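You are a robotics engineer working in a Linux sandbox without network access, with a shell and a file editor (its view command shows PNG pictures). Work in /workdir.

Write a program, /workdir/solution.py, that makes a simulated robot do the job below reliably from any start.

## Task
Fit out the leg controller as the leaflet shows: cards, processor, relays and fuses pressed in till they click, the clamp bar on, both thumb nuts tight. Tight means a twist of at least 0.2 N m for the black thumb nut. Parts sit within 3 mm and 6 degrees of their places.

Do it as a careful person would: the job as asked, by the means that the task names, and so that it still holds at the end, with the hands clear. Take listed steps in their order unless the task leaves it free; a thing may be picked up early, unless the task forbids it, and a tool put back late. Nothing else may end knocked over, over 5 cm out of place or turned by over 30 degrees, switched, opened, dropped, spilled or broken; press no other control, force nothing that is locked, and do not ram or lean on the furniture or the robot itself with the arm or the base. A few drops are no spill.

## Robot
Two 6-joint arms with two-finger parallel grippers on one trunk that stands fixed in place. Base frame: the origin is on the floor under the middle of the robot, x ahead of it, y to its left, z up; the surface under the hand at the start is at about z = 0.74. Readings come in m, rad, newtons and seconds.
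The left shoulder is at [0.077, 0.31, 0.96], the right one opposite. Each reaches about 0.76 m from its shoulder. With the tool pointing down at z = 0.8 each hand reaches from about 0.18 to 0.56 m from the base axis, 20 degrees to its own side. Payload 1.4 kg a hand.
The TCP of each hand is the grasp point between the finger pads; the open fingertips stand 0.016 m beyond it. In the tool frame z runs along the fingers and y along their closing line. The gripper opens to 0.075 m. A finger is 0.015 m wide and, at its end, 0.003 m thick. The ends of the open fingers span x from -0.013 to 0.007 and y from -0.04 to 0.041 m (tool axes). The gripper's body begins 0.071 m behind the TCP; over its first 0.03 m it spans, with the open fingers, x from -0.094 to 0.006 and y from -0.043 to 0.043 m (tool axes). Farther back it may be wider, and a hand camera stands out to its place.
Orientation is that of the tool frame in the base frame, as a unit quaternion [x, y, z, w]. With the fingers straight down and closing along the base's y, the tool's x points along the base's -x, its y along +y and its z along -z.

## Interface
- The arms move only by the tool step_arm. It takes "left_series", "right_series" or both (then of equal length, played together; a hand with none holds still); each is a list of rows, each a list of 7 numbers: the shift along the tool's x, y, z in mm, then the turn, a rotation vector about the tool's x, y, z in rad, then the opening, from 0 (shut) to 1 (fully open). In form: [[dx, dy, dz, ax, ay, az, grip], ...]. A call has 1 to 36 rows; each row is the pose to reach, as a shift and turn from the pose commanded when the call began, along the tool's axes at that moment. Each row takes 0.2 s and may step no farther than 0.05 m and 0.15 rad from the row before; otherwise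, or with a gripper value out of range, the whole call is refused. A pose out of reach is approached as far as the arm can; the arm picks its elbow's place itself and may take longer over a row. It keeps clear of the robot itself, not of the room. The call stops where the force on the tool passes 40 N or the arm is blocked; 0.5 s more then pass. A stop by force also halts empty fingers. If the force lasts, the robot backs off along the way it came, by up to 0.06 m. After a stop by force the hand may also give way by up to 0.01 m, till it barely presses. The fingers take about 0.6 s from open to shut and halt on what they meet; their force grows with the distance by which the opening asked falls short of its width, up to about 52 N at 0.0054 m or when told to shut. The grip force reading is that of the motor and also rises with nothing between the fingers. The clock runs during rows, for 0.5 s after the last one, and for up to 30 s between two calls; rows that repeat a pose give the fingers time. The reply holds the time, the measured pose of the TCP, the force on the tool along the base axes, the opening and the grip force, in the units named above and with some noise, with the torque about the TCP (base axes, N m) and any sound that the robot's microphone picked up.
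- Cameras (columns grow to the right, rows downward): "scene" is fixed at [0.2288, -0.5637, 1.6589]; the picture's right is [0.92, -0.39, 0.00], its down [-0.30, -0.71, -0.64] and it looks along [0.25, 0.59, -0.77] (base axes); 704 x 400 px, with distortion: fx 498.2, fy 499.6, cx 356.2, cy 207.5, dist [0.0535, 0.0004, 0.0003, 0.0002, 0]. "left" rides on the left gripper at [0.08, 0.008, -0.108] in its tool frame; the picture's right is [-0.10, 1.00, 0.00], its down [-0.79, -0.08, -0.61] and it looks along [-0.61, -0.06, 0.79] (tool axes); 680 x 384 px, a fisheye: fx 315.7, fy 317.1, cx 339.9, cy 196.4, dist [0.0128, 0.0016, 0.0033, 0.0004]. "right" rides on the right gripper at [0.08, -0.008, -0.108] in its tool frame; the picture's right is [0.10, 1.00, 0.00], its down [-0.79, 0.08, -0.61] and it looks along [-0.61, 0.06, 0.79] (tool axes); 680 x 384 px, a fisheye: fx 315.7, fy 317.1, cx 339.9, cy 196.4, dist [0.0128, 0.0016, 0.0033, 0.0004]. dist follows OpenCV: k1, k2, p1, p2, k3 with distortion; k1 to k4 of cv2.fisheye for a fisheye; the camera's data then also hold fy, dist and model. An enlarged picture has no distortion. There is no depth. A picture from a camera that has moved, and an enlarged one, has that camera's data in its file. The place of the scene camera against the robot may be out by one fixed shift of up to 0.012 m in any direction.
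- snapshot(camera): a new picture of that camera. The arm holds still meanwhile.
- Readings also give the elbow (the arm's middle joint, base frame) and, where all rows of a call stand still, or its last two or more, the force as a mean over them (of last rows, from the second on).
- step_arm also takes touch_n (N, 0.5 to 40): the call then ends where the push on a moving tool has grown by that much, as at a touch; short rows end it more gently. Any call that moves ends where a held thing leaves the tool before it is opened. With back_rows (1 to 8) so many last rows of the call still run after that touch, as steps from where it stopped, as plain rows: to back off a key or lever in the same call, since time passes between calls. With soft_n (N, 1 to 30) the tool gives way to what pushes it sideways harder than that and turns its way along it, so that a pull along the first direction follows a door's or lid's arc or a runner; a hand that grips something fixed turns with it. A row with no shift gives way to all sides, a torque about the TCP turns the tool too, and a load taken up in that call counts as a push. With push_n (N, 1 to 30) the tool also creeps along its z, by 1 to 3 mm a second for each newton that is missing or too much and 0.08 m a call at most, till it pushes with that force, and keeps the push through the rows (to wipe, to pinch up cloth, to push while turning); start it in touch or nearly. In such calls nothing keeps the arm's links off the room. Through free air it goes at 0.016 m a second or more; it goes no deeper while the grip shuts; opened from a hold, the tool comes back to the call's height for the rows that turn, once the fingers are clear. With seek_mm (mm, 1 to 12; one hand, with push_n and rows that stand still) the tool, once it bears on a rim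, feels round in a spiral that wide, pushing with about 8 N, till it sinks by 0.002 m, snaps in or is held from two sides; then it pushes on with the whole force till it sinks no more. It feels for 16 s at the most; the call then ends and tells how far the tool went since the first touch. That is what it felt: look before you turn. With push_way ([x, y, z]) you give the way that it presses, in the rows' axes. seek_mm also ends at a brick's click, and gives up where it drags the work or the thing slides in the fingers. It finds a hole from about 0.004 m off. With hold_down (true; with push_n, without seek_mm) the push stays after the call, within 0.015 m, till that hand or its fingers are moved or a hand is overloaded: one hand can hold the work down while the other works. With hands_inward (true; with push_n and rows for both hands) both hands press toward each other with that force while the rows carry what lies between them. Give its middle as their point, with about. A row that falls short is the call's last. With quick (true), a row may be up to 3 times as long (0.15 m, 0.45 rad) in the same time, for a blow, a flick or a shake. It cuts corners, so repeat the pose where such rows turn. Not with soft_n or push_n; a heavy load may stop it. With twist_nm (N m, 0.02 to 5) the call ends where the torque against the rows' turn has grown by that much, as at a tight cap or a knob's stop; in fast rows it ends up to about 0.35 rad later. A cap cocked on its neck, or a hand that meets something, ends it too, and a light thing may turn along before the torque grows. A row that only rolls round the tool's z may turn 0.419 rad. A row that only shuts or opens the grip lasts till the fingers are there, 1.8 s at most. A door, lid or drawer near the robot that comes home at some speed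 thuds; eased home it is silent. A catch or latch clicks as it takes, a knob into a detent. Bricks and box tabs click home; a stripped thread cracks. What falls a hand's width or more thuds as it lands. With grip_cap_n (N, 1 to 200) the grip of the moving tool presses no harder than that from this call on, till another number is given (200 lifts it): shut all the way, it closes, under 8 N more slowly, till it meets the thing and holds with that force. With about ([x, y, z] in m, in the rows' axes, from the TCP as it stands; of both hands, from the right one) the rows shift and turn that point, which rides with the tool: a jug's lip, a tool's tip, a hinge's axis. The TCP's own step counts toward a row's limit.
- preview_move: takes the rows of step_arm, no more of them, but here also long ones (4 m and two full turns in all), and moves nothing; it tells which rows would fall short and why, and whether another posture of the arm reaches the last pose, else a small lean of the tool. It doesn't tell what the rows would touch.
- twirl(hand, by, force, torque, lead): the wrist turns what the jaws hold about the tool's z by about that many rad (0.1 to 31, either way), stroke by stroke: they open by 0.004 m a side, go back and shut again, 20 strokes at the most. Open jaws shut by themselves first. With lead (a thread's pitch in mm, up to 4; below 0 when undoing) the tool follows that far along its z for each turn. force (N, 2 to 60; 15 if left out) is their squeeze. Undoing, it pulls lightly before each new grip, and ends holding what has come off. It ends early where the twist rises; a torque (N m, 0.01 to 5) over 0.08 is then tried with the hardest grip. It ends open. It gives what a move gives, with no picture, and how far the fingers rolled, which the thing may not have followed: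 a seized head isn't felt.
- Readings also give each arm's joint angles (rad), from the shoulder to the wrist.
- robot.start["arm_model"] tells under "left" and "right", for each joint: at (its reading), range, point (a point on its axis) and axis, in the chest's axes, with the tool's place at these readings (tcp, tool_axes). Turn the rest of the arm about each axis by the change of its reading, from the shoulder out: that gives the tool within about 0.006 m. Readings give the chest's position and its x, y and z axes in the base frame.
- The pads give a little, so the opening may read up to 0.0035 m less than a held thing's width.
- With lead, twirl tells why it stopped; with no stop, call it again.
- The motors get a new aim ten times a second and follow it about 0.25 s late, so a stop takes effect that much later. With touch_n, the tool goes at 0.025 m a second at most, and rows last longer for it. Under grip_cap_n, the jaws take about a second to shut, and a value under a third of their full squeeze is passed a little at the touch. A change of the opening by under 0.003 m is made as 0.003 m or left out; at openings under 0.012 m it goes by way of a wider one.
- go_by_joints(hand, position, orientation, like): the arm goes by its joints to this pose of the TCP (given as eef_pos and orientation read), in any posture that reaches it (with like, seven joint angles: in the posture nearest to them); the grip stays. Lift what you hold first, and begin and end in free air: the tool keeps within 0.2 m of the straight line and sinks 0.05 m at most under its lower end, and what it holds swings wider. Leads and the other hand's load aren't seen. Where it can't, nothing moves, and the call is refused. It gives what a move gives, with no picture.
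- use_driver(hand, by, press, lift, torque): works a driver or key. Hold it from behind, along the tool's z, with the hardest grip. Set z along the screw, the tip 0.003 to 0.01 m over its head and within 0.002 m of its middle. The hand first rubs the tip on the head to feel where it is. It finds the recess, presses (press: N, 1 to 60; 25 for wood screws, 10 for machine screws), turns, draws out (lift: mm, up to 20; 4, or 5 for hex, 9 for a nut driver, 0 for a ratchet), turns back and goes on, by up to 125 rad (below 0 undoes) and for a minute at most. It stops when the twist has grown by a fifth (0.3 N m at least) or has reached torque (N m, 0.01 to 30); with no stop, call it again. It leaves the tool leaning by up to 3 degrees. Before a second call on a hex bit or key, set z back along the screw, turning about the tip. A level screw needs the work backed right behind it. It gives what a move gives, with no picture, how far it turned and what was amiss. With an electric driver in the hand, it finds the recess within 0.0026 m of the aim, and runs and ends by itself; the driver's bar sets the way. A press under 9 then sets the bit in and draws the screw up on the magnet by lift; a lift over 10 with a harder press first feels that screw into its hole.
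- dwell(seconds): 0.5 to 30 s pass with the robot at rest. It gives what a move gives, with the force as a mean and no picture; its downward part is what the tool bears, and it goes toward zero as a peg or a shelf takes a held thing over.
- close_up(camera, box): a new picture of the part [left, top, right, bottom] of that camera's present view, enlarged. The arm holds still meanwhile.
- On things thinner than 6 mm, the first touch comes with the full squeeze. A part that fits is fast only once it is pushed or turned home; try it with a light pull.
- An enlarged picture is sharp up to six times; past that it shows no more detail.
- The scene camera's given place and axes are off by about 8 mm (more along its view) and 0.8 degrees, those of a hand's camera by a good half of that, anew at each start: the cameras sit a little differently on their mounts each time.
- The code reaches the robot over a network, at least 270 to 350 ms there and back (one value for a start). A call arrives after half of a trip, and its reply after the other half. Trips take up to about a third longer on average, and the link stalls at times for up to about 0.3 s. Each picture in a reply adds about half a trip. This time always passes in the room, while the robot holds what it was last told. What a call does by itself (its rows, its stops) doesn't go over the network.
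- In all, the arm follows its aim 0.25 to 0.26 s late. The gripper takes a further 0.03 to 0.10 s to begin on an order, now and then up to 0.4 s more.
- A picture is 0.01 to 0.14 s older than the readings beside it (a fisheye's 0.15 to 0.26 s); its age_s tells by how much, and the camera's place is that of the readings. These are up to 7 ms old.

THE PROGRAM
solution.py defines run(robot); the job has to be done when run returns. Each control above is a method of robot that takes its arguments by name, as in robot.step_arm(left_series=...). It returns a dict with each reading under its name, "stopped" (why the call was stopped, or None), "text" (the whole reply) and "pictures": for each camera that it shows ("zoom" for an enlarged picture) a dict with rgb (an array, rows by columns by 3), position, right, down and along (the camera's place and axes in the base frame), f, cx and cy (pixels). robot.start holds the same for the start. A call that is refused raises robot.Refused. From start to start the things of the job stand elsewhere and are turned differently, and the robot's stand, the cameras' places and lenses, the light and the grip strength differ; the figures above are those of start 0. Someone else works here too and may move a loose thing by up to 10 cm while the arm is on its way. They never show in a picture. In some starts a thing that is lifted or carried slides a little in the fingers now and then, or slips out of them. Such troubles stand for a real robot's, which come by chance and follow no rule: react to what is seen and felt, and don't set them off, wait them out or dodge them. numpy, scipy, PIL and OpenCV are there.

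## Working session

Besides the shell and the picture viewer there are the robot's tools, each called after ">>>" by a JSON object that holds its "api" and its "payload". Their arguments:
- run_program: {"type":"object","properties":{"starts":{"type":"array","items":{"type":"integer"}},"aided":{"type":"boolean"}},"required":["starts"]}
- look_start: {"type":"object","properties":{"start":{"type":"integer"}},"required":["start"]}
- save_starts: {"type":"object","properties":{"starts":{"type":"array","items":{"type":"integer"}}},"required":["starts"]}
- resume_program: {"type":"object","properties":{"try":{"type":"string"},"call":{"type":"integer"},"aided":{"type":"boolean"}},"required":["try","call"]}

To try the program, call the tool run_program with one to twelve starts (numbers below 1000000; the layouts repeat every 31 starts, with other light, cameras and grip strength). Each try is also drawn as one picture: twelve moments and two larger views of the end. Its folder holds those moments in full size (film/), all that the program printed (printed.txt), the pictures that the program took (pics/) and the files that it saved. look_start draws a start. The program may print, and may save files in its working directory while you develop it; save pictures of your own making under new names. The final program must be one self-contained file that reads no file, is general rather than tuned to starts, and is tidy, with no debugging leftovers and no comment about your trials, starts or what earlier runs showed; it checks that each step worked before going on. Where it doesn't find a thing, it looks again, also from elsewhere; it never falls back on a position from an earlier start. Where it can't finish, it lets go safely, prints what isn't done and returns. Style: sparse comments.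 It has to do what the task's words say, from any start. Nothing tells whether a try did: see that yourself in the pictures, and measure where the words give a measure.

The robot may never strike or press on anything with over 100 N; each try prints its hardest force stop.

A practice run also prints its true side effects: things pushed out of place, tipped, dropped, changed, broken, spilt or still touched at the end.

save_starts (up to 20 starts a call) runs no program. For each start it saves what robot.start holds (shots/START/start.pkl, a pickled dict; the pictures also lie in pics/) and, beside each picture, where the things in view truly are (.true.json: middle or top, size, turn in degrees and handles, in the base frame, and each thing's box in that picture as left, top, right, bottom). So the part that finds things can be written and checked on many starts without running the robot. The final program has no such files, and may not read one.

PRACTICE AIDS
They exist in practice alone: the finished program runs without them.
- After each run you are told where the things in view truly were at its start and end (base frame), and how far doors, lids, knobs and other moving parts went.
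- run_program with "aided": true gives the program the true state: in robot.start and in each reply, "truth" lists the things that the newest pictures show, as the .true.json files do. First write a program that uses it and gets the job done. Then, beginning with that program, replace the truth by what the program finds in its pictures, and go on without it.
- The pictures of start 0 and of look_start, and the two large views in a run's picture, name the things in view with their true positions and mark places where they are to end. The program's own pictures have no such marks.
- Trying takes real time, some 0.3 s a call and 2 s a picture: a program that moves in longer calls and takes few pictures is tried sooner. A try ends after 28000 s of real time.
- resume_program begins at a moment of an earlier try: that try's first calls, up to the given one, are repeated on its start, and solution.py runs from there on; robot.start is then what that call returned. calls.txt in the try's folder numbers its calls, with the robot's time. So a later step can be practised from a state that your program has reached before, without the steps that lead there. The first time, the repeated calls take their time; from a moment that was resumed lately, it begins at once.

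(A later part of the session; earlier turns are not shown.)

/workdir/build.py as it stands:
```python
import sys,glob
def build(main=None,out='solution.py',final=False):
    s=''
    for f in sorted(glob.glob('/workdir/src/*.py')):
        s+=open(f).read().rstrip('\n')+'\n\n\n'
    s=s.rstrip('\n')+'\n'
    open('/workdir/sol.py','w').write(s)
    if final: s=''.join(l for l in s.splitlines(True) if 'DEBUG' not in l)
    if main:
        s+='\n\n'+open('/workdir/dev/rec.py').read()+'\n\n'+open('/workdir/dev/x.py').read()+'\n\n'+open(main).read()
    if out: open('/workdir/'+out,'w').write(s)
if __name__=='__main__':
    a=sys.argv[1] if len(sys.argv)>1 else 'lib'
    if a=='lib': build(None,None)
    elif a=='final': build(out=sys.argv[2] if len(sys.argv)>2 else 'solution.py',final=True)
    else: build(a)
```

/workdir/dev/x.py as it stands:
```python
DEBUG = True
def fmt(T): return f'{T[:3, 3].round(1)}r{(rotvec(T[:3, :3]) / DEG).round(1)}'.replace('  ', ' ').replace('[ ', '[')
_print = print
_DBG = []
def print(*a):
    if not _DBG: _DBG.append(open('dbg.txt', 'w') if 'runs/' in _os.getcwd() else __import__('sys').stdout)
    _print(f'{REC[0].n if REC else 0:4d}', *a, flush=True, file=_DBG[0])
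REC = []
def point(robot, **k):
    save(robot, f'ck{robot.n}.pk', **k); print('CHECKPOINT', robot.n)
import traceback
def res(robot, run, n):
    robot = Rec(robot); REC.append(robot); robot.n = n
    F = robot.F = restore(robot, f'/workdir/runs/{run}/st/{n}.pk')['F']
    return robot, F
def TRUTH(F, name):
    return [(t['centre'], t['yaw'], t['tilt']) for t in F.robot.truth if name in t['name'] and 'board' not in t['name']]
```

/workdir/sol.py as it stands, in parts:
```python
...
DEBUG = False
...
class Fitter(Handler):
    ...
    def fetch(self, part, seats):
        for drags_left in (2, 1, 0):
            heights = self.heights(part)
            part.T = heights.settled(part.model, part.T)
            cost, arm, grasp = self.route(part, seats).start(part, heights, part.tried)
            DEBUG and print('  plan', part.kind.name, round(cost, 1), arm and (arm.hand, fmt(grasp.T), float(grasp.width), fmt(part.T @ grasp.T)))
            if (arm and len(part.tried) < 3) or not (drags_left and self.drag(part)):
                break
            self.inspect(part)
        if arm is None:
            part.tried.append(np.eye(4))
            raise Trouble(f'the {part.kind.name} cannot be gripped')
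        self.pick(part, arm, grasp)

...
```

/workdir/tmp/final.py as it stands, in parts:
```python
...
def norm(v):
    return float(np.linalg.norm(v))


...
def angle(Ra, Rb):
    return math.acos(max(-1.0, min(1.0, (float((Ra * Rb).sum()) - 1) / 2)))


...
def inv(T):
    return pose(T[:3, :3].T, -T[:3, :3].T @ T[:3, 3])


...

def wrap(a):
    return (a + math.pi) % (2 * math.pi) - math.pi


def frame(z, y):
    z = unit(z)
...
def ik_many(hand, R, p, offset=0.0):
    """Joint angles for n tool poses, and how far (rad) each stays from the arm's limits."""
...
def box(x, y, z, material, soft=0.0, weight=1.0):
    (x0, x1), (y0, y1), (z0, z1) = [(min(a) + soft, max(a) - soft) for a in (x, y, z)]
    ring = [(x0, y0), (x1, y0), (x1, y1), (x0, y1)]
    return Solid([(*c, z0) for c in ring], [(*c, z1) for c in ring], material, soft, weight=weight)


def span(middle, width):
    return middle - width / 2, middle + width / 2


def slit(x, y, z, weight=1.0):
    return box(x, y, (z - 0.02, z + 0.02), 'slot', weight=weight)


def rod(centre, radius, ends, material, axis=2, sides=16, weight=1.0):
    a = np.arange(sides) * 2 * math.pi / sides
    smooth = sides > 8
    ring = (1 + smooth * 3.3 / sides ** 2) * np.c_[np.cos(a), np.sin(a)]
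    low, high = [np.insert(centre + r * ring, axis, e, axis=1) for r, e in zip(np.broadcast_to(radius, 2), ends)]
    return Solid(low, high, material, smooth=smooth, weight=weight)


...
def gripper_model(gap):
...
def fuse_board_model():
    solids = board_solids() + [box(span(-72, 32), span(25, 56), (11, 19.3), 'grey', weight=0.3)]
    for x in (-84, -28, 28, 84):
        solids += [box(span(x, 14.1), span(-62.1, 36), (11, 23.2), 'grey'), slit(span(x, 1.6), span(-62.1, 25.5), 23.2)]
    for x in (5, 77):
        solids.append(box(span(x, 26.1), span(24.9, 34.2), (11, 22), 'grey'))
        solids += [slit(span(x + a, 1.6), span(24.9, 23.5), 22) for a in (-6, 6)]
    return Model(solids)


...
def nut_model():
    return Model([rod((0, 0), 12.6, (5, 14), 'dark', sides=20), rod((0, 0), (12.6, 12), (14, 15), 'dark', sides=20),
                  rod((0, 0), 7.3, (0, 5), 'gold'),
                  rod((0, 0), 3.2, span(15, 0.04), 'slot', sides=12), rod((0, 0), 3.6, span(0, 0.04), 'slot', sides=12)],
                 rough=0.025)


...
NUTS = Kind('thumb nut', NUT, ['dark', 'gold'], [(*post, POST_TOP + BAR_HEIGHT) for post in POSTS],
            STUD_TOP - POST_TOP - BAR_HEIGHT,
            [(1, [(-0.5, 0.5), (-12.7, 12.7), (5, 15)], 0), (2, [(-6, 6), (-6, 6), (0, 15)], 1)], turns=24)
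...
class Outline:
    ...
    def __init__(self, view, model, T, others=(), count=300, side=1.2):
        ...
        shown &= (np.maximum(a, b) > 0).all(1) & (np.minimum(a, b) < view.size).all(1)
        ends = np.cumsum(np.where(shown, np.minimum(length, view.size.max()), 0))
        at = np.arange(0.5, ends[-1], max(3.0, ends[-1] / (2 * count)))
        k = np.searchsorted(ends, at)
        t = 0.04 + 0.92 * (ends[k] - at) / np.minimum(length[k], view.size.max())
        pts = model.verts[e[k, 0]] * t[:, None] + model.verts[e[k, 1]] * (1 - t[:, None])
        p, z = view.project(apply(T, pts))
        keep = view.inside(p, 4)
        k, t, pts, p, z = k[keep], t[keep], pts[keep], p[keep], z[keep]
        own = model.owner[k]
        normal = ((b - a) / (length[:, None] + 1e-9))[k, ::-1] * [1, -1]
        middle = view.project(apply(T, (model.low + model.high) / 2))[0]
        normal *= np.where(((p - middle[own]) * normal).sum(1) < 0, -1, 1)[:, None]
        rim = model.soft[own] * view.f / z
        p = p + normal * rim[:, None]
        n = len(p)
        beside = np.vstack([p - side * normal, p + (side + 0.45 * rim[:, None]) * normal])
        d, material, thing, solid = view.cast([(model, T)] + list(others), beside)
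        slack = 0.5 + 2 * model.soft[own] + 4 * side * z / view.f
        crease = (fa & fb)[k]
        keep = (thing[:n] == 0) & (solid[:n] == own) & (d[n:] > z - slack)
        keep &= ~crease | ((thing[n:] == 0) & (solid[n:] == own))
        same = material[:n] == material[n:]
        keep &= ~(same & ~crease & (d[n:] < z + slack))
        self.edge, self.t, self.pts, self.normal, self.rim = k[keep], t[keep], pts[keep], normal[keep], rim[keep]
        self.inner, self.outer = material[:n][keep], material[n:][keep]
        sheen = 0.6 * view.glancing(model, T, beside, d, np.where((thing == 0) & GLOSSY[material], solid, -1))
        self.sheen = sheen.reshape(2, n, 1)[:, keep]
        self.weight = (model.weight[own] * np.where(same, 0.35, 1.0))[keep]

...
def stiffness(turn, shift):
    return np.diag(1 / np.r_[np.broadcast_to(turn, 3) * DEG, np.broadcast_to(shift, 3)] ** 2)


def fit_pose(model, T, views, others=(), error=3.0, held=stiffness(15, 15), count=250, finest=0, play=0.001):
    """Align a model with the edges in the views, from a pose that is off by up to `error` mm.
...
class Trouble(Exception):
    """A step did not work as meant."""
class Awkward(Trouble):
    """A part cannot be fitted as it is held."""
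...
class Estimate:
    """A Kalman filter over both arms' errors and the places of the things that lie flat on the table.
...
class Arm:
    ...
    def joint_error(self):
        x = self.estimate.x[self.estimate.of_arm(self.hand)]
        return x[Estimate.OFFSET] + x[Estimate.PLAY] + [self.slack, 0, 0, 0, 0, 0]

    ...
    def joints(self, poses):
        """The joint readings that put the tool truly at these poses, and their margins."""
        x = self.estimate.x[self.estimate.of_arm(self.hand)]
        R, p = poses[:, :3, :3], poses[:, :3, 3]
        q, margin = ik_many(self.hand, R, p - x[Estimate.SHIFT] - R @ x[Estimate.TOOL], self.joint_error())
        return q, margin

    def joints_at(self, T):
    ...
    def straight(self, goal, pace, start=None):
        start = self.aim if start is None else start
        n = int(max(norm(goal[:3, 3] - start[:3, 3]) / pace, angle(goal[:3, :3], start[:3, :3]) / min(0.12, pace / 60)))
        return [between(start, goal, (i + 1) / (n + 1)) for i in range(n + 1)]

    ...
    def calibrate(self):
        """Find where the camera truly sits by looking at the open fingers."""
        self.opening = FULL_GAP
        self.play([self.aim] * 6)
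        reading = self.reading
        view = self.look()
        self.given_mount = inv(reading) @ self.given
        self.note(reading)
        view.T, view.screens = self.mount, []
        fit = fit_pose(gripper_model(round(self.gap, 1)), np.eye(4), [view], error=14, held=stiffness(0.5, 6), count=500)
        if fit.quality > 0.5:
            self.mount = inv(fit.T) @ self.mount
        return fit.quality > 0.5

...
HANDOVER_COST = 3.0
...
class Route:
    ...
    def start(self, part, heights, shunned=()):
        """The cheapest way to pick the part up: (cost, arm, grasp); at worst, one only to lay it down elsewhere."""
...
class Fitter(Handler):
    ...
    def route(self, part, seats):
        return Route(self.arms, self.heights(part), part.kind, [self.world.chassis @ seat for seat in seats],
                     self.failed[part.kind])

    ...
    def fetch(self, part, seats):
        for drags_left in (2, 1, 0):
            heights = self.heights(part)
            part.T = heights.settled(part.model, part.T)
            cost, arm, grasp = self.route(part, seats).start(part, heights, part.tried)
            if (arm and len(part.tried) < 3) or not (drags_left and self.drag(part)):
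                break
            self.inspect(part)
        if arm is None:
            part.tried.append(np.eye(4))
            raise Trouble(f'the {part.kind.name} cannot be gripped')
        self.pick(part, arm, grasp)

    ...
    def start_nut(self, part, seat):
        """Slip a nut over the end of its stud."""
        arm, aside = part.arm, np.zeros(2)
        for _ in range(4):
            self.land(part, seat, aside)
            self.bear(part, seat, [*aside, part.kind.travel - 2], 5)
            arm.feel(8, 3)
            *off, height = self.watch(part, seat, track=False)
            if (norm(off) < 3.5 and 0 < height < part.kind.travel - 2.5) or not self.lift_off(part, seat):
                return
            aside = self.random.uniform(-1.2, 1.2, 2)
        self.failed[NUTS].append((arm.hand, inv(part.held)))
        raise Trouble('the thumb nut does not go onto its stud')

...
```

```bash
cd /workdir && cat src/55_grasps.py
```

```text
# ---------------------------------------------------------------- grasps, and the way from hand to hand

HANDOVER_COST = 3.0
RELEASE = 4.0    # how far each finger opens to let go
EYE = (80.0, 0.0, -108.0)
NUT_WIDTH, PITCH, STROKE_STEP = 25.4, 1.0, 0.115
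FREE_TWIST, NUT_TWIST = 0.13, 0.36    # N m, the wrist's friction included
LEANS = np.array([rot(EZ * turn) @ rot(EY * lean) @ rot(EX * side) @ DOWN for turn in np.arange(24) * 15 * DEG
                  for lean in np.arange(-45, 46, 7.5) * DEG for side in np.arange(-4, 5) * 0.22])


class Grasps:
    """Poses of the tool in a part's frame; alike ones are of the same `sort`."""

    def __init__(self, T, width, cost, lever, sort):
        self.T, self.width, self.cost, self.lever, self.sort = T, width, cost, lever, sort

    def __len__(self):
        return len(self.cost)

    def __getitem__(self, i):
        return Grasps(self.T[i], self.width[i], self.cost[i], self.lever[i], self.sort[i])

    def costing(self, cost):
        return Grasps(self.T, self.width, cost, self.lever, self.sort)

    @staticmethod
    def joined(sets):
        return Grasps(*[np.concatenate([getattr(g, a) for g in sets]) for a in ('T', 'width', 'cost', 'lever', 'sort')])

    def under(self, symmetries):
        return Grasps.joined([Grasps(S @ self.T, self.width, self.cost, self.lever, self.sort * 32 + k)
                              for k, S in enumerate(symmetries)])

    def varied(self, count):
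        """The cheapest grasp of each sort, cheapest first."""
        order = np.argsort(self.cost, kind='stable')[:np.isfinite(self.cost).sum()]
        return self[order[np.sort(np.unique(self.sort[order], return_index=True)[1])[:count]]]


def face_grasps(kind, number, axis, ranges, cost):
    low, high = np.array(ranges, float).T
    middle, width, across = (low + high) / 2, high[axis] - low[axis], np.eye(3)[axis]
    lines = [np.linspace(a, b, min(int((b - a) / 1.5), 60) + 1) if k != axis and b - a > 2 else [(a + b) / 2]
             for k, (a, b) in enumerate(ranges)]
    face = np.array(list(itertools.product(*lines))) - middle
    pitch = max(3.0, (high - low).max() / 16)
    wire, sets = kind.model.wire(2.5), []
    for k, side in itertools.product(range(24), (1, -1)):
        R = frame(rot(across * k * 15 * DEG) @ np.roll(across, 1), side * across)
        x, _, z = (face @ R).T
        reach = x.max() // pitch + 2
        spots = np.array([(a, 0, z.min() + depth - TIP_Z) for a in np.arange(-reach, reach + 1) * pitch
                          for depth in (5, 6.2, 7.4, 8.6, 10, 12, 14, 17, 20, 24, 28) if depth < np.ptp(z) + 8])
        x, z = x - spots[:, :1], z - spots[:, 2:]
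        touched = (z < TIP_Z - 1.2) & (z > -12) & (x < FINGER_EDGE - 1.2) & (x > swept_edge(z) + 1.6)
        share = touched / (touched.sum(1, keepdims=True) + 1e-9)
        centre = share @ face
        size = np.sqrt(np.maximum(share @ (face * face).sum(1) - (centre * centre).sum(1), 0))
        finger, body = hand_distance(((wire - middle) @ R)[None] - spots[:, None], width)
        i = np.flatnonzero((size > 1.9) & (finger.min(1) > -0.75) & (body.min(1) > 8))
        for spare in (1.5, 5.5):
            poses = poses_of(np.tile(R, (len(i), 1, 1)), middle + spots[i] @ R.T)
            i = i[kind.model.distance(hand_at(poses, width + 2 * spare, FINGER_POINTS)).min(1, initial=9) > 0.9]
        lever = np.linalg.norm((centre[i] + middle - kind.model.centre * EZ)[:, :2] * (1 - across[:2]), axis=1)
        costs = cost + 3 * np.maximum(1 - size[i] / 5, 0) + 0.6 * np.linalg.norm(centre[i], axis=1) / kind.model.radius
        place = np.round(centre[i] @ R / (2 * pitch)) @ [1, 0, 40] + 400
        sets.append(Grasps(poses_of(np.tile(R, (len(i), 1, 1)), middle + spots[i] @ R.T), np.full(len(i), width),
                           costs, lever, ((number * 24 + k) * 2 + (side > 0)) * 1000 + place.astype(int)))
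    return Grasps.joined(sets)


@functools.lru_cache(None)
def grasps_of(kind):
    return Grasps.joined([face_grasps(kind, number, *face) for number, face in enumerate(kind.faces)])


def alike(poses, others):
    """Which poses are nearly the same as one of the others."""
    return ((np.einsum('nij,kij->nk', poses[:, :3, :3], others[:, :3, :3]) > 2.85) &
            (np.linalg.norm(poses[:, None, :3, 3] - others[:, :3, 3], axis=2) < 12)).any(1)


def posture_costs(arm, poses, ways=()):
    """What it costs the arm to reach each pose and to leave it by the given shifts; inf where it cannot."""
    q, margin = arm.joints(poses)
    stretched = np.interp(q[:, 2], [0.57, 0.7, 0.85, 1.05], [7, 2.5, 0.7, 0])
    for way in ways:
        margin = np.minimum(margin, arm.joints(poses_of(poses[:, :3, :3], poses[:, :3, 3] + way))[1] + 0.04)
    return np.where(margin > 0.06, 8 * np.maximum(0.25 - margin, 0) + stretched, np.inf)


def way_up(poses):
    """The steepest direction that lies between the fingers."""
    y = poses[..., :3, 1]
    return unit(EZ - y * y[..., 2:] - 0.01 * poses[..., :3, 2])


def pick_costs(arm, heights, poses, widths):
    """What it costs to shut the fingers at each pose, and how far each finger should stand off beforehand."""
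    ways = way_up(poses)
    cost = posture_costs(arm, poses, [45 * ways, 45 * EZ]) + 3 * poses[:, 2, 1] ** 2 + 0.4 * (1 + poses[:, 2, 2])
    i = np.flatnonzero(np.isfinite(cost) & (poses[:, 2, 2] < 0.05) & (ways[:, 2] > 0.5))
    i = i[heights.above(hand_at(poses[i], widths[i] + 4, TIP_POINTS)).min(1) > 0.4]
    cost[i] += heights.crowding(poses[i], widths[i] + 8)
    i = i[np.isfinite(cost[i])]
    play, stand_off = np.full(len(poses), -1.0), np.zeros(len(poses))
    for spare in (2.0, 3.0, 4.0, 5.5):
        room = np.minimum(heights.room(poses[i], widths[i] + 2 * spare) + 0.3, spare - 0.5)
        better = i[room > play[i]]
        play[better], stand_off[better] = room[room > play[i]], spare
        i = i[(room >= spare - 0.5)]
    i = np.flatnonzero(play > 0)
    aslant = i[ways[i, 2] < 0.98]
    for back in (6, 14, 28):
        raised = poses_of(poses[aslant, :3, :3], poses[aslant, :3, 3] + back * ways[aslant])
        play[aslant[heights.room(raised, widths[aslant] + 2 * stand_off[aslant]) < 0]] = -1
    cost[i] += 0.6 * np.maximum(1.5 - heights.above(hand_at(poses[i], widths[i] + 2 * stand_off[i],
                                                             FINGER_POINTS)).min(1), 0)
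    return np.where(play > 0, cost + np.interp(play, [0.3, 1.3, 2.4, 3.5, 5], [5, 2.2, 0.9, 0.3, 0]), np.inf), stand_off


def blindness(grasps):
    """What it costs to hold the bar so that neither hole shows between the camera and the fingers."""
    x, _, z = spread(np.linalg.inv(grasps), [(x, 0, BAR_HEIGHT / 2) for x, _ in POSTS]).T
    return np.interp(np.arctan2(80 - x, z + 108) / DEG, [4, 8, 26, 32], [2.5, 0, 0, 2.5]).min(0)


def lean_costs(poses):
    lean = 1 + poses[:, 2, 2]
    return 3 * lean + 12 * lean ** 2


def view_costs(heights, poses, target):
    """What it costs that the camera has a flat or hidden view of a point from each tool pose."""
    eyes = spread(poses, [EYE])[:, 0]
    return np.interp(unit(eyes - target)[:, 2], [0.14, 0.39, 0.6], [3, 0.5, 0]) + 1.2 * ~heights.in_sight(eyes, target)


def seat_costs(arm, heights, kind, seat, grasps, slack=0.0):
    """What it costs to set a part on a seat with each grasp, for each way round that it fits.

    With `slack`, the fingers need only take the part to that far above its seat.
    """
    seat = shifted(seat, slack * EZ)
    poses = (seat @ kind.symmetries[:, None] @ grasps.T).reshape(-1, 4, 4)
    widths = np.tile(grasps.width, len(kind.symmetries))
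    cost = np.full(len(poses), np.inf)
    i = np.flatnonzero(poses[:, 2, 2] < 0.05)
    cost[i] = posture_costs(arm, poses[i], [EZ * (kind.travel + 25), 35 * way_up(poses[i])]) + lean_costs(poses[i])
    cost[i[heights.above(hand_at(poses[i], widths[i], TIP_POINTS)).min(1, initial=0) < 0]] = np.inf
    i = np.flatnonzero(np.isfinite(cost))
    cost[i] += heights.crowding(poses[i], widths[i] + 2 * RELEASE)
    play = np.minimum(heights.room(poses[i], widths[i] + 2 * RELEASE) + 1, heights.room(poses[i], widths[i]))
    over = heights.above(hand_at(poses[i], widths[i], FINGER_POINTS)).min(1, initial=np.inf)
    cost[i] += np.where((play > 0) & (over > 1.5), np.interp(play, [1, 2, 3, 5], [2.5, 1, 0.4, 0]), np.inf)
    cost[i] += np.interp(over, [1.5, 3, 5], [1.2, 0.4, 0])
    if kind is BARS:
        cost += np.tile(blindness(grasps.T), len(kind.symmetries))
    else:
        landed = (kind.travel + 6) * EZ
        cost[i] += view_costs(heights, poses_of(poses[i, :3, :3], poses[i, :3, 3] + landed), seat[:3, 3] + landed)
    return cost.reshape(len(kind.symmetries), -1) + grasps.cost + grasps.lever * kind.fussiness


def hardest_seat(arms, chassis):
    """What the seat costs that is hardest to reach when its turn has come."""
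    things, costs = [(CHASSIS, chassis)], []
    for kind in KINDS:
        for seat in chassis @ kind.seats:
            heights = Heights(things)
            costs.append(min(seat_costs(arm, heights, kind, seat, grasps_of(kind)).min() for arm in arms))
            things.append((kind.model, seat))
    DEBUG and print('  seats', np.round(costs, 1))
    return max(costs)


def slot_grip(arms, heights, chassis, shift):
    """The best way to take the chassis by an empty card slot and to shift it: (arm, the tool's pose on it)."""
    poses = []
    for (x, y, _), along, turn, lean in itertools.product(CARD_SEATS, (-14, 0, 14), (90, -90), range(-30, 31, 15)):
        R = rot(EZ * turn * DEG) @ rot(EY * lean * DEG) @ DOWN
        poses.append(pose(R, [x, y + along, PCB_TOP + 2 + 5.85 * abs(R[2, 0])] - R @ [0.35, 0, TIP_Z]))
    poses = chassis @ poses
    levers = np.abs(np.cross(poses[:, :3, 3] - chassis[:3, 3], unit(shift))[:, 2])
    costs = np.array([pick_costs(arm, heights, poses, np.full(len(poses), SLOT_WIDTH))[0] + levers / 15 +
                      posture_costs(arm, poses, [shift, shift + 45 * EZ]) for arm in arms])
    k, i = np.unravel_index(costs.argmin(), costs.shape)
    if np.isinf(costs[k, i]):
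        raise Trouble('the chassis cannot be gripped')
    return arms[k], inv(chassis) @ poses[i]


def fingertip_poses(arm, heights, point, shift=np.zeros(3)):
    """The ways to press down on a point with the shut fingers, and to shift it: (the tool's poses, their costs)."""
    tips = np.c_[[0.35, 0] - [5.85, 3] * np.clip(8 * LEANS[:, 2, :2], -1, 1), np.full(len(LEANS), TIP_Z)]
    poses = poses_of(LEANS, point - np.einsum('nij,nj->ni', LEANS, tips))
    wrists = spread(poses, [-TCP_IN_WRIST - [0, 0, WRIST]])[:, 0]
    cost = lean_costs(poses) + np.linalg.norm((wrists - point)[:, :2], axis=1) / 60
    cost += posture_costs(arm, poses, [35 * EZ, shift, shift + 35 * EZ])
    shares = np.linspace(0, 1, int(norm(shift) / 10) + 1)
    for share in shares:
        i = np.flatnonzero(np.isfinite(cost))
        there = poses_of(LEANS[i], poses[i, :3, 3] + share * shift)
        clear = heights.above(hand_at(there, 0, FINGER_POINTS), 2).min(1) > 2
        cost[i] += np.where(clear, heights.crowding(there, 0) / len(shares), np.inf)
    return poses[np.isfinite(cost)], cost[np.isfinite(cost)]


def fingertip_pose(arms, heights, point, shift=np.zeros(3)):
    """The best of those ways: (arm, the tool's pose)."""
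    options = [(cost, arm, T) for arm in arms for T, cost in zip(*fingertip_poses(arm, heights, point, shift))]
    return min(options, key=lambda option: option[0], default=(np.inf, None, None))[1:]


def free_shifts(arms, heights, part):
    """The shifts by which a part can slide, first those that leave it easiest to grip."""
    wire, grasps, options = apply(part.T, part.model.wire(2.0)), grasps_of(part.kind), []
    for k in range(16):
        steps = np.arange(0, 91, 3)[:, None] * rot(EZ * k * math.pi / 8)[:, 0]
        caught = (heights.above(wire + steps[:, None]) < -1.5).sum(1)
        for i in range(5, len(steps), 5):
            if caught[:i].max() <= caught[0] and not caught[i]:
                poses = heights.settled(part.model, shifted(part.T, steps[i])) @ grasps.T
                costs = np.min([pick_costs(arm, heights, poses, grasps.width)[0] for arm in arms], axis=0)
                options.append((np.minimum(np.sort(costs + grasps.cost)[:20], 15).mean() + 0.02 * norm(steps[i]), steps[i]))
    DEBUG and print('    shifts', [(round(c, 1), s[:2].round()) for c, s in sorted(options, key=lambda option: option[0])[:4]])
    return [shift for _, shift in sorted(options, key=lambda option: option[0])]


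def nut_strokes(arms, heights, seat):
    """The best way to turn a nut on its seat: (arm, the tool's poses along one clockwise stroke)."""
    turns = np.array([pose(rot(-EZ * k * STROKE_STEP)) for k in range(2 * round(2 * math.pi / STROKE_STEP))])
    options = []
    for arm, lean in itertools.product(arms, np.arange(-60, 61, 7.5) * DEG):
        R = rot(EY * lean) @ DOWN
        height = 6 + 5.5 * math.cos(lean) + 5.85 * abs(math.sin(lean))
        poses = seat @ turns @ pose(R, height * EZ - R @ [0.35, 0, TIP_Z - 5.5])
        cost = posture_costs(arm, poses, [8 * EZ, 35 * EZ]) + heights.crowding(poses, NUT_WIDTH + 12)
        cost[heights.above(hand_at(poses, NUT_WIDTH + 12, FINGER_POINTS)).min(1) < 4] = np.inf
        for n in range(5, 22):
            each = np.lib.stride_tricks.sliding_window_view(cost, n).max(1)
            i = int(each.argmin())
            options.append((each[i] + 4 / ((n - 2) * STROKE_STEP) + 3 * lean ** 2, arm, poses[i:i + n]))
    cost, arm, poses = min(options, key=lambda option: option[0])
    if np.isinf(cost):
        raise Trouble('a thumb nut cannot be reached')
    return arm, poses


def handover_costs(grasp, takers):
    """What it costs to take a part, with each of several grasps, from a hand that holds it so."""
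    play = hands_apart(grasp.T, grasp.width, takers.T, takers.width, RELEASE)
    same_faces = np.abs(takers.T[:, :3, 1] @ grasp.T[:3, 1]) > 0.9
    return np.where(play > 1.5, HANDOVER_COST + np.interp(play - 2 * same_faces, [-0.5, 1.5, 3, 6], [6, 3, 1, 0]), np.inf)


TURNS = Rotation.random(500, random_state=1).as_matrix()
MEETING_PLACES = np.array(list(itertools.product((340, 400, 460), (-90, 0, 90), (860, 930))), float)


def meeting(giver, taker, heights, held, taken):
    """The pose of a part at which one hand can take it from the other, and what that costs."""
    def costs(poses):
        cost = 0.008 * np.abs(poses[:, 2, 3] - TABLE - 115)
        for arm, grasp in ((giver, held), (taker, taken)):
            tool = poses @ grasp.T
            cost += posture_costs(arm, tool, [-55 * tool[:, :3, 2]]) + 0.5 * np.maximum(tool[:, 2, 2], 0)
        poses, cost = poses[np.isfinite(cost)], cost[np.isfinite(cost)]
        tools = np.array([poses @ backed(grasp.T, d) for grasp in (held, taken) for d in (0, 55)])
        links = np.array([arm_links(arm.hand, arm.joints(T)[0]) for arm, T in zip((giver, giver, taker, taker), tools)])
        giving, taking = [0, 0, 1], [2, 3, 2]
        roomy = np.min([nearness(links[a], links[b]) for a, b in zip(giving, taking)], axis=0) > FOREARM_ROOM + 23
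        for i in sorted(np.flatnonzero(roomy), key=cost.__getitem__)[:60]:
            pts = hand_at(tools[:, i], 50, HAND_POINTS)
            if heights.above(pts, 14).min() > 35 and pts[..., 0].min() > 200 and \
                    arms_apart(links[giving, i], pts[giving], links[taking, i], pts[taking]).min() > 23:
                return poses[i], cost[i]
        return None, np.inf

    T, cost = costs(poses_of(np.repeat(TURNS, len(MEETING_PLACES), 0), np.tile(MEETING_PLACES, (len(TURNS), 1))))
    jitter = np.random.default_rng(0).normal(size=(400, 6))
    for scale in (1.0, 0.5) * (T is not None):
        near = poses_of(Rotation.from_rotvec(jitter[:, :3] * 0.2 * scale).as_matrix() @ T[:3, :3],
                        T[:3, 3] + jitter[:, 3:] * 20 * scale)
        T, cost = min((T, cost), costs(near), key=lambda option: option[1])
    return T, max(cost, 0)


class Route:
    """The cheapest ways to get a part of one kind onto one of the given seats."""

    def __init__(self, arms, heights, kind, seats, failed=()):
        self.arms, self.heights, self.kind, self.seats, self.failed = arms, heights, kind, seats, failed
        self.grasps = grasps_of(kind)
        self.direct = {arm: self.seat_costs(arm, self.grasps).min((0, 1)) + self.shunning(arm, self.grasps)
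                       for arm in arms}
        self.ends = {}

    def shunning(self, arm, grasps):
        """What it costs that grasps are like those with which this arm has failed."""
        cost = np.zeros(len(grasps))
        for hand, T in self.failed:
            cost += 3.0 * (hand == arm.hand) * alike(grasps.T, self.kind.symmetries @ T)
        return cost

    def other(self, arm):
        return self.arms[1 - self.arms.index(arm)]

    def seat_costs(self, arm, grasps, slack=0.0):
        return np.array([seat_costs(arm, self.heights, self.kind, seat, grasps, slack) for seat in self.seats])

    def all_round(self, grasps, count):
        grasps = grasps.varied(count)
        return grasps.under(self.kind.symmetries).varied(2 * count) if self.kind.round else grasps

    def takers(self, arm, handovers):
        """Grasps of this arm with what it costs to finish from each, with so many more handovers."""
        if (arm, handovers) not in self.ends:
            if handovers == 0:
                ends = self.all_round(self.grasps.costing(self.direct[arm]), 260)
            else:
                onward = self.takers(self.other(arm), handovers - 1)[:120]
                ends = self.all_round(self.grasps, 500)
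                ends = ends[np.random.default_rng(0).permutation(len(ends))[:150]]
                cost = [(handover_costs(ends[i], onward) + onward.cost).min(initial=np.inf) for i in range(len(ends))]
                ends = ends.costing(ends.cost + cost + 1 + self.shunning(arm, ends)).varied(150)
            self.ends[arm, handovers] = ends
        return self.ends[arm, handovers]

    def handover(self, giver, holds, bound):
        """The cheapest of these holds to be handed on, if under `bound`: (cost, hold, the taker's grasp, where)."""
        best, taker = (bound, None, None, None), self.other(giver)
        for more in range(3):
            if not len(holds) or holds.cost[0] + (HANDOVER_COST + 1) * (more + 1) > best[0]:
                break
            takers, pairs = self.takers(taker, more), []
            limit = best[0]
            for i in range(len(holds)):
                some = np.flatnonzero(holds.cost[i] + HANDOVER_COST + takers.cost < limit)
                costs = holds.cost[i] + handover_costs(holds[i], takers[some]) + takers.cost[some]
                pairs += [(costs[j], i, some[j]) for j in np.argsort(costs)[:8] if costs[j] < limit]
                limit = min(limit, costs.min(initial=np.inf) + 3)
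            for cost, i, j in sorted(pairs)[:25]:
                if cost + 0.5 < best[0]:
                    T, extra = meeting(giver, taker, self.heights, holds[i], takers[j])
                    if cost + extra < best[0]:
                        best = cost + extra, holds[i], takers[j], T
        return best

    def start(self, part, heights, shunned=()):
        """The cheapest way to pick the part up: (cost, arm, grasp); at worst, one only to lay it down elsewhere."""
        grasps = self.grasps.under(self.kind.symmetries) if self.kind.round else self.grasps
        poses, options, picks = part.pose @ grasps.T, [(np.inf, None, None)], {}
        for arm in self.arms:
            cost = pick_costs(arm, heights, poses, grasps.width)[0]
            for tried in shunned:
                cost += 1.5 * alike(poses, tried[None])
            total = cost + np.resize(self.direct[arm], len(cost))
            options.append((total.min(), arm, grasps[total.argmin()]))
            picks[arm] = grasps.costing(cost + grasps.cost).varied(120)
        for arm in self.arms:
            cost, hold, _, _ = self.handover(arm, picks[arm], min(option[0] for option in options))
            if hold is not None:
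                options.append((cost, arm, hold))
        options += [(100 + holds.cost[0], arm, holds[0]) for arm, holds in picks.items() if len(holds)]
        if self.kind is BARS:    # fingers that lean across it reach farther
            askew = grasps.under([turned(np.eye(4), EX * a * DEG, BAR.centre) for a in (-17, 17)])
            for arm in self.arms:
                cost = pick_costs(arm, heights, part.pose @ askew.T, askew.width + 1.5)[0] + askew.cost
                options.append((200 + cost.min(), arm, askew[cost.argmin()]))
        return min(options, key=lambda option: option[0])
```

```bash
cd /workdir && cat dev/full.py dev/ed.py; sed -n 1,80p dev/rec.py; python3 build.py final tmp/final.py; python3 -m dev.lint tmp/final.py; awk 'length>120{print FILENAME": "FNR": "length}' tmp/final.py
```

```text
def run(robot):
    robot = Rec(robot); REC.append(robot); t0 = _time.time()
    fitter = robot.F = Fitter(robot)
    left = [kind for kind in KINDS for _ in kind.seats]
    if fitter.persist(fitter.ready) and fitter.persist(fitter.survey):
        fitter.persist(fitter.slide_chassis)
        while left and fitter.persist(fitter.fit, left[0]):
            print('time', left.pop(0).name, round(_time.time() - t0), round(_time.process_time()))
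    fitter.persist(fitter.clear_away)
    print('END', [k.name for k in left])
def sub(f,a,b):
    f='/workdir/src/'+f+('' if f.endswith('.py') else '.py') if '/' not in f else f
    s=open(f).read(); assert s.count(a)==1,(f,a,s.count(a)); open(f,'w').write(s.replace(a,b))
def between_(f,a,b,new):
    f='/workdir/src/'+f+('' if f.endswith('.py') else '.py') if '/' not in f else f
    s=open(f).read(); assert s.count(a)==1,(f,a,s.count(a)); i=s.index(a); j=len(s) if b is None else s.index(b,i+1)
    open(f,'w').write(s[:i]+new+s[j:])
import pickle as _pk, time as _time, os as _os
np.set_printoptions(precision=2, suppress=True, linewidth=170)
class Rec:
    def __init__(s, robot, pics=True):
        s.robot = robot; s.start = robot.start; s.Refused = robot.Refused
        s.f = open('log.pk', 'wb'); s.n = 0; s.pics = pics; s.F = None; s.truth = []
        s.put('start', {}, robot.start)
    def put(s, name, k, r):
        r = dict(r)
        P = {}
        for c, p in (r.get('pictures') or {}).items():
            p = dict(p)
            rgb = p.pop('rgb')
            if s.pics: p['png'] = cv2.imencode('.jpg', rgb[..., ::-1], [cv2.IMWRITE_JPEG_QUALITY, 98, cv2.IMWRITE_JPEG_SAMPLING_FACTOR, cv2.IMWRITE_JPEG_SAMPLING_FACTOR_444])[1]
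            P[c] = p
        r['pictures'] = P
        _pk.dump((s.n, name, k, r), s.f); s.f.flush()
    def note(s, k, **r):
        _pk.dump((s.n, 'note', k, r), s.f); s.f.flush()
    def __getattr__(s, name):
        fn = getattr(s.robot, name)
        def call(**k):
            if name == 'close_up' and s.F is not None:
                _os.makedirs('st', exist_ok=True); save(s, f'st/{s.n}.pk', F=s.F)
            r = fn(**k); s.n += 1
            s.truth = r.get('truth') or s.truth
            s.put(name, k, r)
            return r
        return call
def rpose(r, h):
    return pose(Rotation.from_quat(r[h + '_orientation']).as_matrix(), np.array(r[h + '_eef_pos']) * 1000)
def _named():
    out = {}
    for k, v in list(globals().items()):
        if isinstance(v, dict) and k.isupper():
            out.update({f'{k}:{j}': w for j, w in v.items() if type(w).__name__ in ('Model', 'Kind')})
        elif isinstance(v, list) and k == 'FUSE_KINDS':
            out.update({f'{k}:{j}': w for j, w in enumerate(v)})
        elif type(v).__name__ in ('Model', 'Kind') or (isinstance(v, type) and v.__module__ == Rec.__module__): out[k] = v
    return out
def save(robot, name, **k):
    ids = {id(v): n for n, v in _named().items()}; ids[id(robot)] = 'ROBOT'
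    class P(_pk.Pickler):
        def persistent_id(s, o):
            if type(o).__name__ == 'View': return 'NONE'
            if isinstance(o, dict) and 'pictures' in o and o['pictures']: return 'NONE'
            return ids.get(id(o))
    with open(name if '.' in name else f'/workdir/tmp/{name}.pk', 'wb') as f: P(f).dump(k)
def restore(robot, name):
    G = _named(); G['ROBOT'] = robot; G['NONE'] = None
    class U(_pk.Unpickler):
        def persistent_load(s, n): return G[n]
    return U(open(name if '.' in name else f'/workdir/tmp/{name}.pk', 'rb')).load()
unused def wrap 91
unused local fetch {'cost'}
unused attr edge 682
unused attr t 682
never read: {'edge', 't'}
long 434 121
long 1293 121
long 2022 124
long 2050 122
3013 lines
tmp/final.py: 434: 121
tmp/final.py: 1293: 121
tmp/final.py: 2022: 124
tmp/final.py: 2050: 122
```

```bash
cd /workdir && grep -n "wrap(" src/* dev/*.py | cut -c1-100 | head; cat > dev/e1.py <<'EOF'
from dev.ed import *
sub('10_geom', '''def wrap(a):
    return (a + math.pi) % (2 * math.pi) - math.pi


''', '')
sub('70_job', "cost, arm, grasp = self.route(part, seats).start(part, heights, part.tried)", "arm, grasp = self.route(part, seats).start(part, heights, part.tried)")
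sub('70_job', "part.kind.name, round(cost, 1), arm and", "part.kind.name, arm and")
sub('55_grasps', '"""The cheapest way to pick the part up: (cost, arm, grasp); at worst, one only to lay it down elsewhere."""', '"""The cheapest way to pick the part up: (arm, grasp); at worst, one only to lay it down elsewhere."""')
sub('55_grasps', '''askew[cost.argmin()]))
        return min(options, key=lambda option: option[0])''', '''askew[cost.argmin()]))
        DEBUG and print('  cost', round(min(option[0] for option in options), 1))
        return min(options, key=lambda option: option[0])[1:]''')
sub('30_vision', "k, t, pts, p, z = k[keep], t[keep], pts[keep], p[keep], z[keep]", "k, pts, p, z = k[keep], pts[keep], p[keep], z[keep]")
sub('30_vision', "self.edge, self.t, self.pts, self.normal, self.rim = k[keep], t[keep], pts[keep], normal[keep], rim[keep]", "self.pts, self.normal, self.rim = pts[keep], normal[keep], rim[keep]")
sub('25_things', '''        solids += [box(span(x, 14.1), span(-62.1, 36), (11, 23.2), 'grey'), slit(span(x, 1.6), span(-62.1, 25.5), 23.2)]''',
 '''        solids += [box(span(x, 14.1), span(-62.1, 36), (11, 23.2), 'grey'),
                   slit(span(x, 1.6), span(-62.1, 25.5), 23.2)]''')
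sub('25_things', '''                  rod((0, 0), 7.3, (0, 5), 'gold'),
                  rod((0, 0), 3.2, span(15, 0.04), 'slot', sides=12), rod((0, 0), 3.6, span(0, 0.04), 'slot', sides=12)],
                 rough=0.025)''', '''                  rod((0, 0), 7.3, (0, 5), 'gold'), rod((0, 0), 3.2, span(15, 0.04), 'slot', sides=12),
                  rod((0, 0), 3.6, span(0, 0.04), 'slot', sides=12)], rough=0.025)''')
sub('40_arm', '''        n = int(max(norm(goal[:3, 3] - start[:3, 3]) / pace, angle(goal[:3, :3], start[:3, :3]) / min(0.12, pace / 60)))
''', '''        turn = angle(goal[:3, :3], start[:3, :3])
        n = int(max(norm(goal[:3, 3] - start[:3, 3]) / pace, turn / min(0.12, pace / 60)))
''')
sub('40_arm', '''        fit = fit_pose(gripper_model(round(self.gap, 1)), np.eye(4), [view], error=14, held=stiffness(0.5, 6), count=500)
''', '''        fingers = gripper_model(round(self.gap, 1))
        fit = fit_pose(fingers, np.eye(4), [view], error=14, held=stiffness(0.5, 6), count=500)
''')
sub('40_arm', '''        q, margin = ik_many(self.hand, R, p - x[Estimate.SHIFT] - R @ x[Estimate.TOOL], self.joint_error())
        return q, margin
''', '''        return ik_many(self.hand, R, p - x[Estimate.SHIFT] - R @ x[Estimate.TOOL], self.joint_error())
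''')
sub('55_grasps', '''                options.append((np.minimum(np.sort(costs + grasps.cost)[:20], 15).mean() + 0.02 * norm(steps[i]), steps[i]))
''', '''                cheapest = np.minimum(np.sort(costs + grasps.cost)[:20], 15)
                options.append((cheapest.mean() + 0.02 * norm(steps[i]), steps[i]))
''')
sub('55_grasps', '''    return np.where(play > 1.5, HANDOVER_COST + np.interp(play - 2 * same_faces, [-0.5, 1.5, 3, 6], [6, 3, 1, 0]), np.inf)
''', '''    tightness = np.interp(play - 2 * same_faces, [-0.5, 1.5, 3, 6], [6, 3, 1, 0])
    return np.where(play > 1.5, HANDOVER_COST + tightness, np.inf)
''')
sub('70_job', '''        self.failed[NUTS].append((arm.hand, inv(part.held)))
        raise Trouble('the thumb nut does not go onto its stud')''', '''        raise Awkward('the thumb nut does not go onto its stud')''')
EOF
python3 -m dev.e1 && python3 build.py && python3 build.py final tmp/final.py && python3 -m dev.lint tmp/final.py; sed -n 1,20p tmp/final.py; grep -n -i -E "trial|start [0-9]|layout|debug|todo|practice|truth" tmp/final.py; grep -n "print(" tmp/final.py; grep -n '#' tmp/final.py | grep -v -- '-----' 
```

```text
src/10_geom.py:92:def wrap(a):
dev/off.py:44:            dy=wrap(yaw_of(p.T)-t['yaw']*DEG)/DEG
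dev/off.py:61:                T=W.estimate.place(m); s+=f"{(T[:2,3]-np.array(tt[0]['centre'][:2])*10
never read: set()
3011 lines
import copy
import functools
import itertools
import math

import cv2
import numpy as np
from scipy.spatial.transform import Rotation

# Lengths are in mm throughout; poses are 4 x 4 matrices.

DEG = math.pi / 180
EX, EY, EZ = np.eye(3)


def unit(v):
    v = np.asarray(v, float)
    return v / (np.linalg.norm(v, axis=-1, keepdims=True) + 1e-12)


2999:        print('Giving up:', self.trouble)
3011:    print('Not done: ' + ', '.join(kind.name for kind in left) if left else 'The leg controller is fitted out.')
10:# Lengths are in mm throughout; poses are 4 x 4 matrices.
309:          (-46, -71, 22.4), (-56, -91, 22.8)]    # z, x of the swept edge, thickness
442:CONTACT_HEIGHT = 5.4    # how high a part stands when it meets its contacts
966:JOINT_STIFFNESS = np.array([80, 80, 80, 10, 10, 10]) * 1000.0    # N mm / rad
1798:RELEASE = 4.0    # how far each finger opens to let go
1801:FREE_TWIST, NUT_TWIST = 0.13, 0.36    # N m, the wrist's friction included
2161:        if self.kind is BARS:    # fingers that lean across it reach farther
```

```bash
cd /workdir && cat > dev/e1.py <<'EOF'
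from dev.ed import *
sub('10_geom', '''import copy
import functools
''', '''"""Fits out the leg controller: cards, processor, relays, fuses, clamp bar and thumb nuts, in that order.

Solid models of all things are fitted to the hand cameras' pictures; the chassis serves as the mark that corrects
the arms' errors. Lengths are in mm throughout; poses are 4 x 4 matrices.
"""

import copy
import functools
''')
sub('10_geom', '''# Lengths are in mm throughout; poses are 4 x 4 matrices.

''', '')
EOF
python3 -m dev.e1 && python3 build.py final && python3 -m dev.lint solution.py && head -20 solution.py && python3 -c "
import importlib.util,time
t=time.time(); s=importlib.util.spec_from_file_location('s','solution.py'); m=importlib.util.module_from_spec(s); s.loader.exec_module(m); print('ok',time.time()-t)"; cp solution.py old/final_066.py; df -h /workdir | tail -1; du -sh runs
```

```text
never read: set()
3015 lines
"""Fits out the leg controller: cards, processor, relays, fuses, clamp bar and thumb nuts, in that order.

Solid models of all things are fitted to the hand cameras' pictures; the chassis serves as the mark that corrects
the arms' errors. Lengths are in mm throughout; poses are 4 x 4 matrices.
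"""

import copy
import functools
import itertools
import math

import cv2
import numpy as np
from scipy.spatial.transform import Rotation

DEG = math.pi / 180
EX, EY, EZ = np.eye(3)


def unit(v):
ok 1.0300819873809814
/dev/vda        252G   16G   66G  20% /
15G	runs
```

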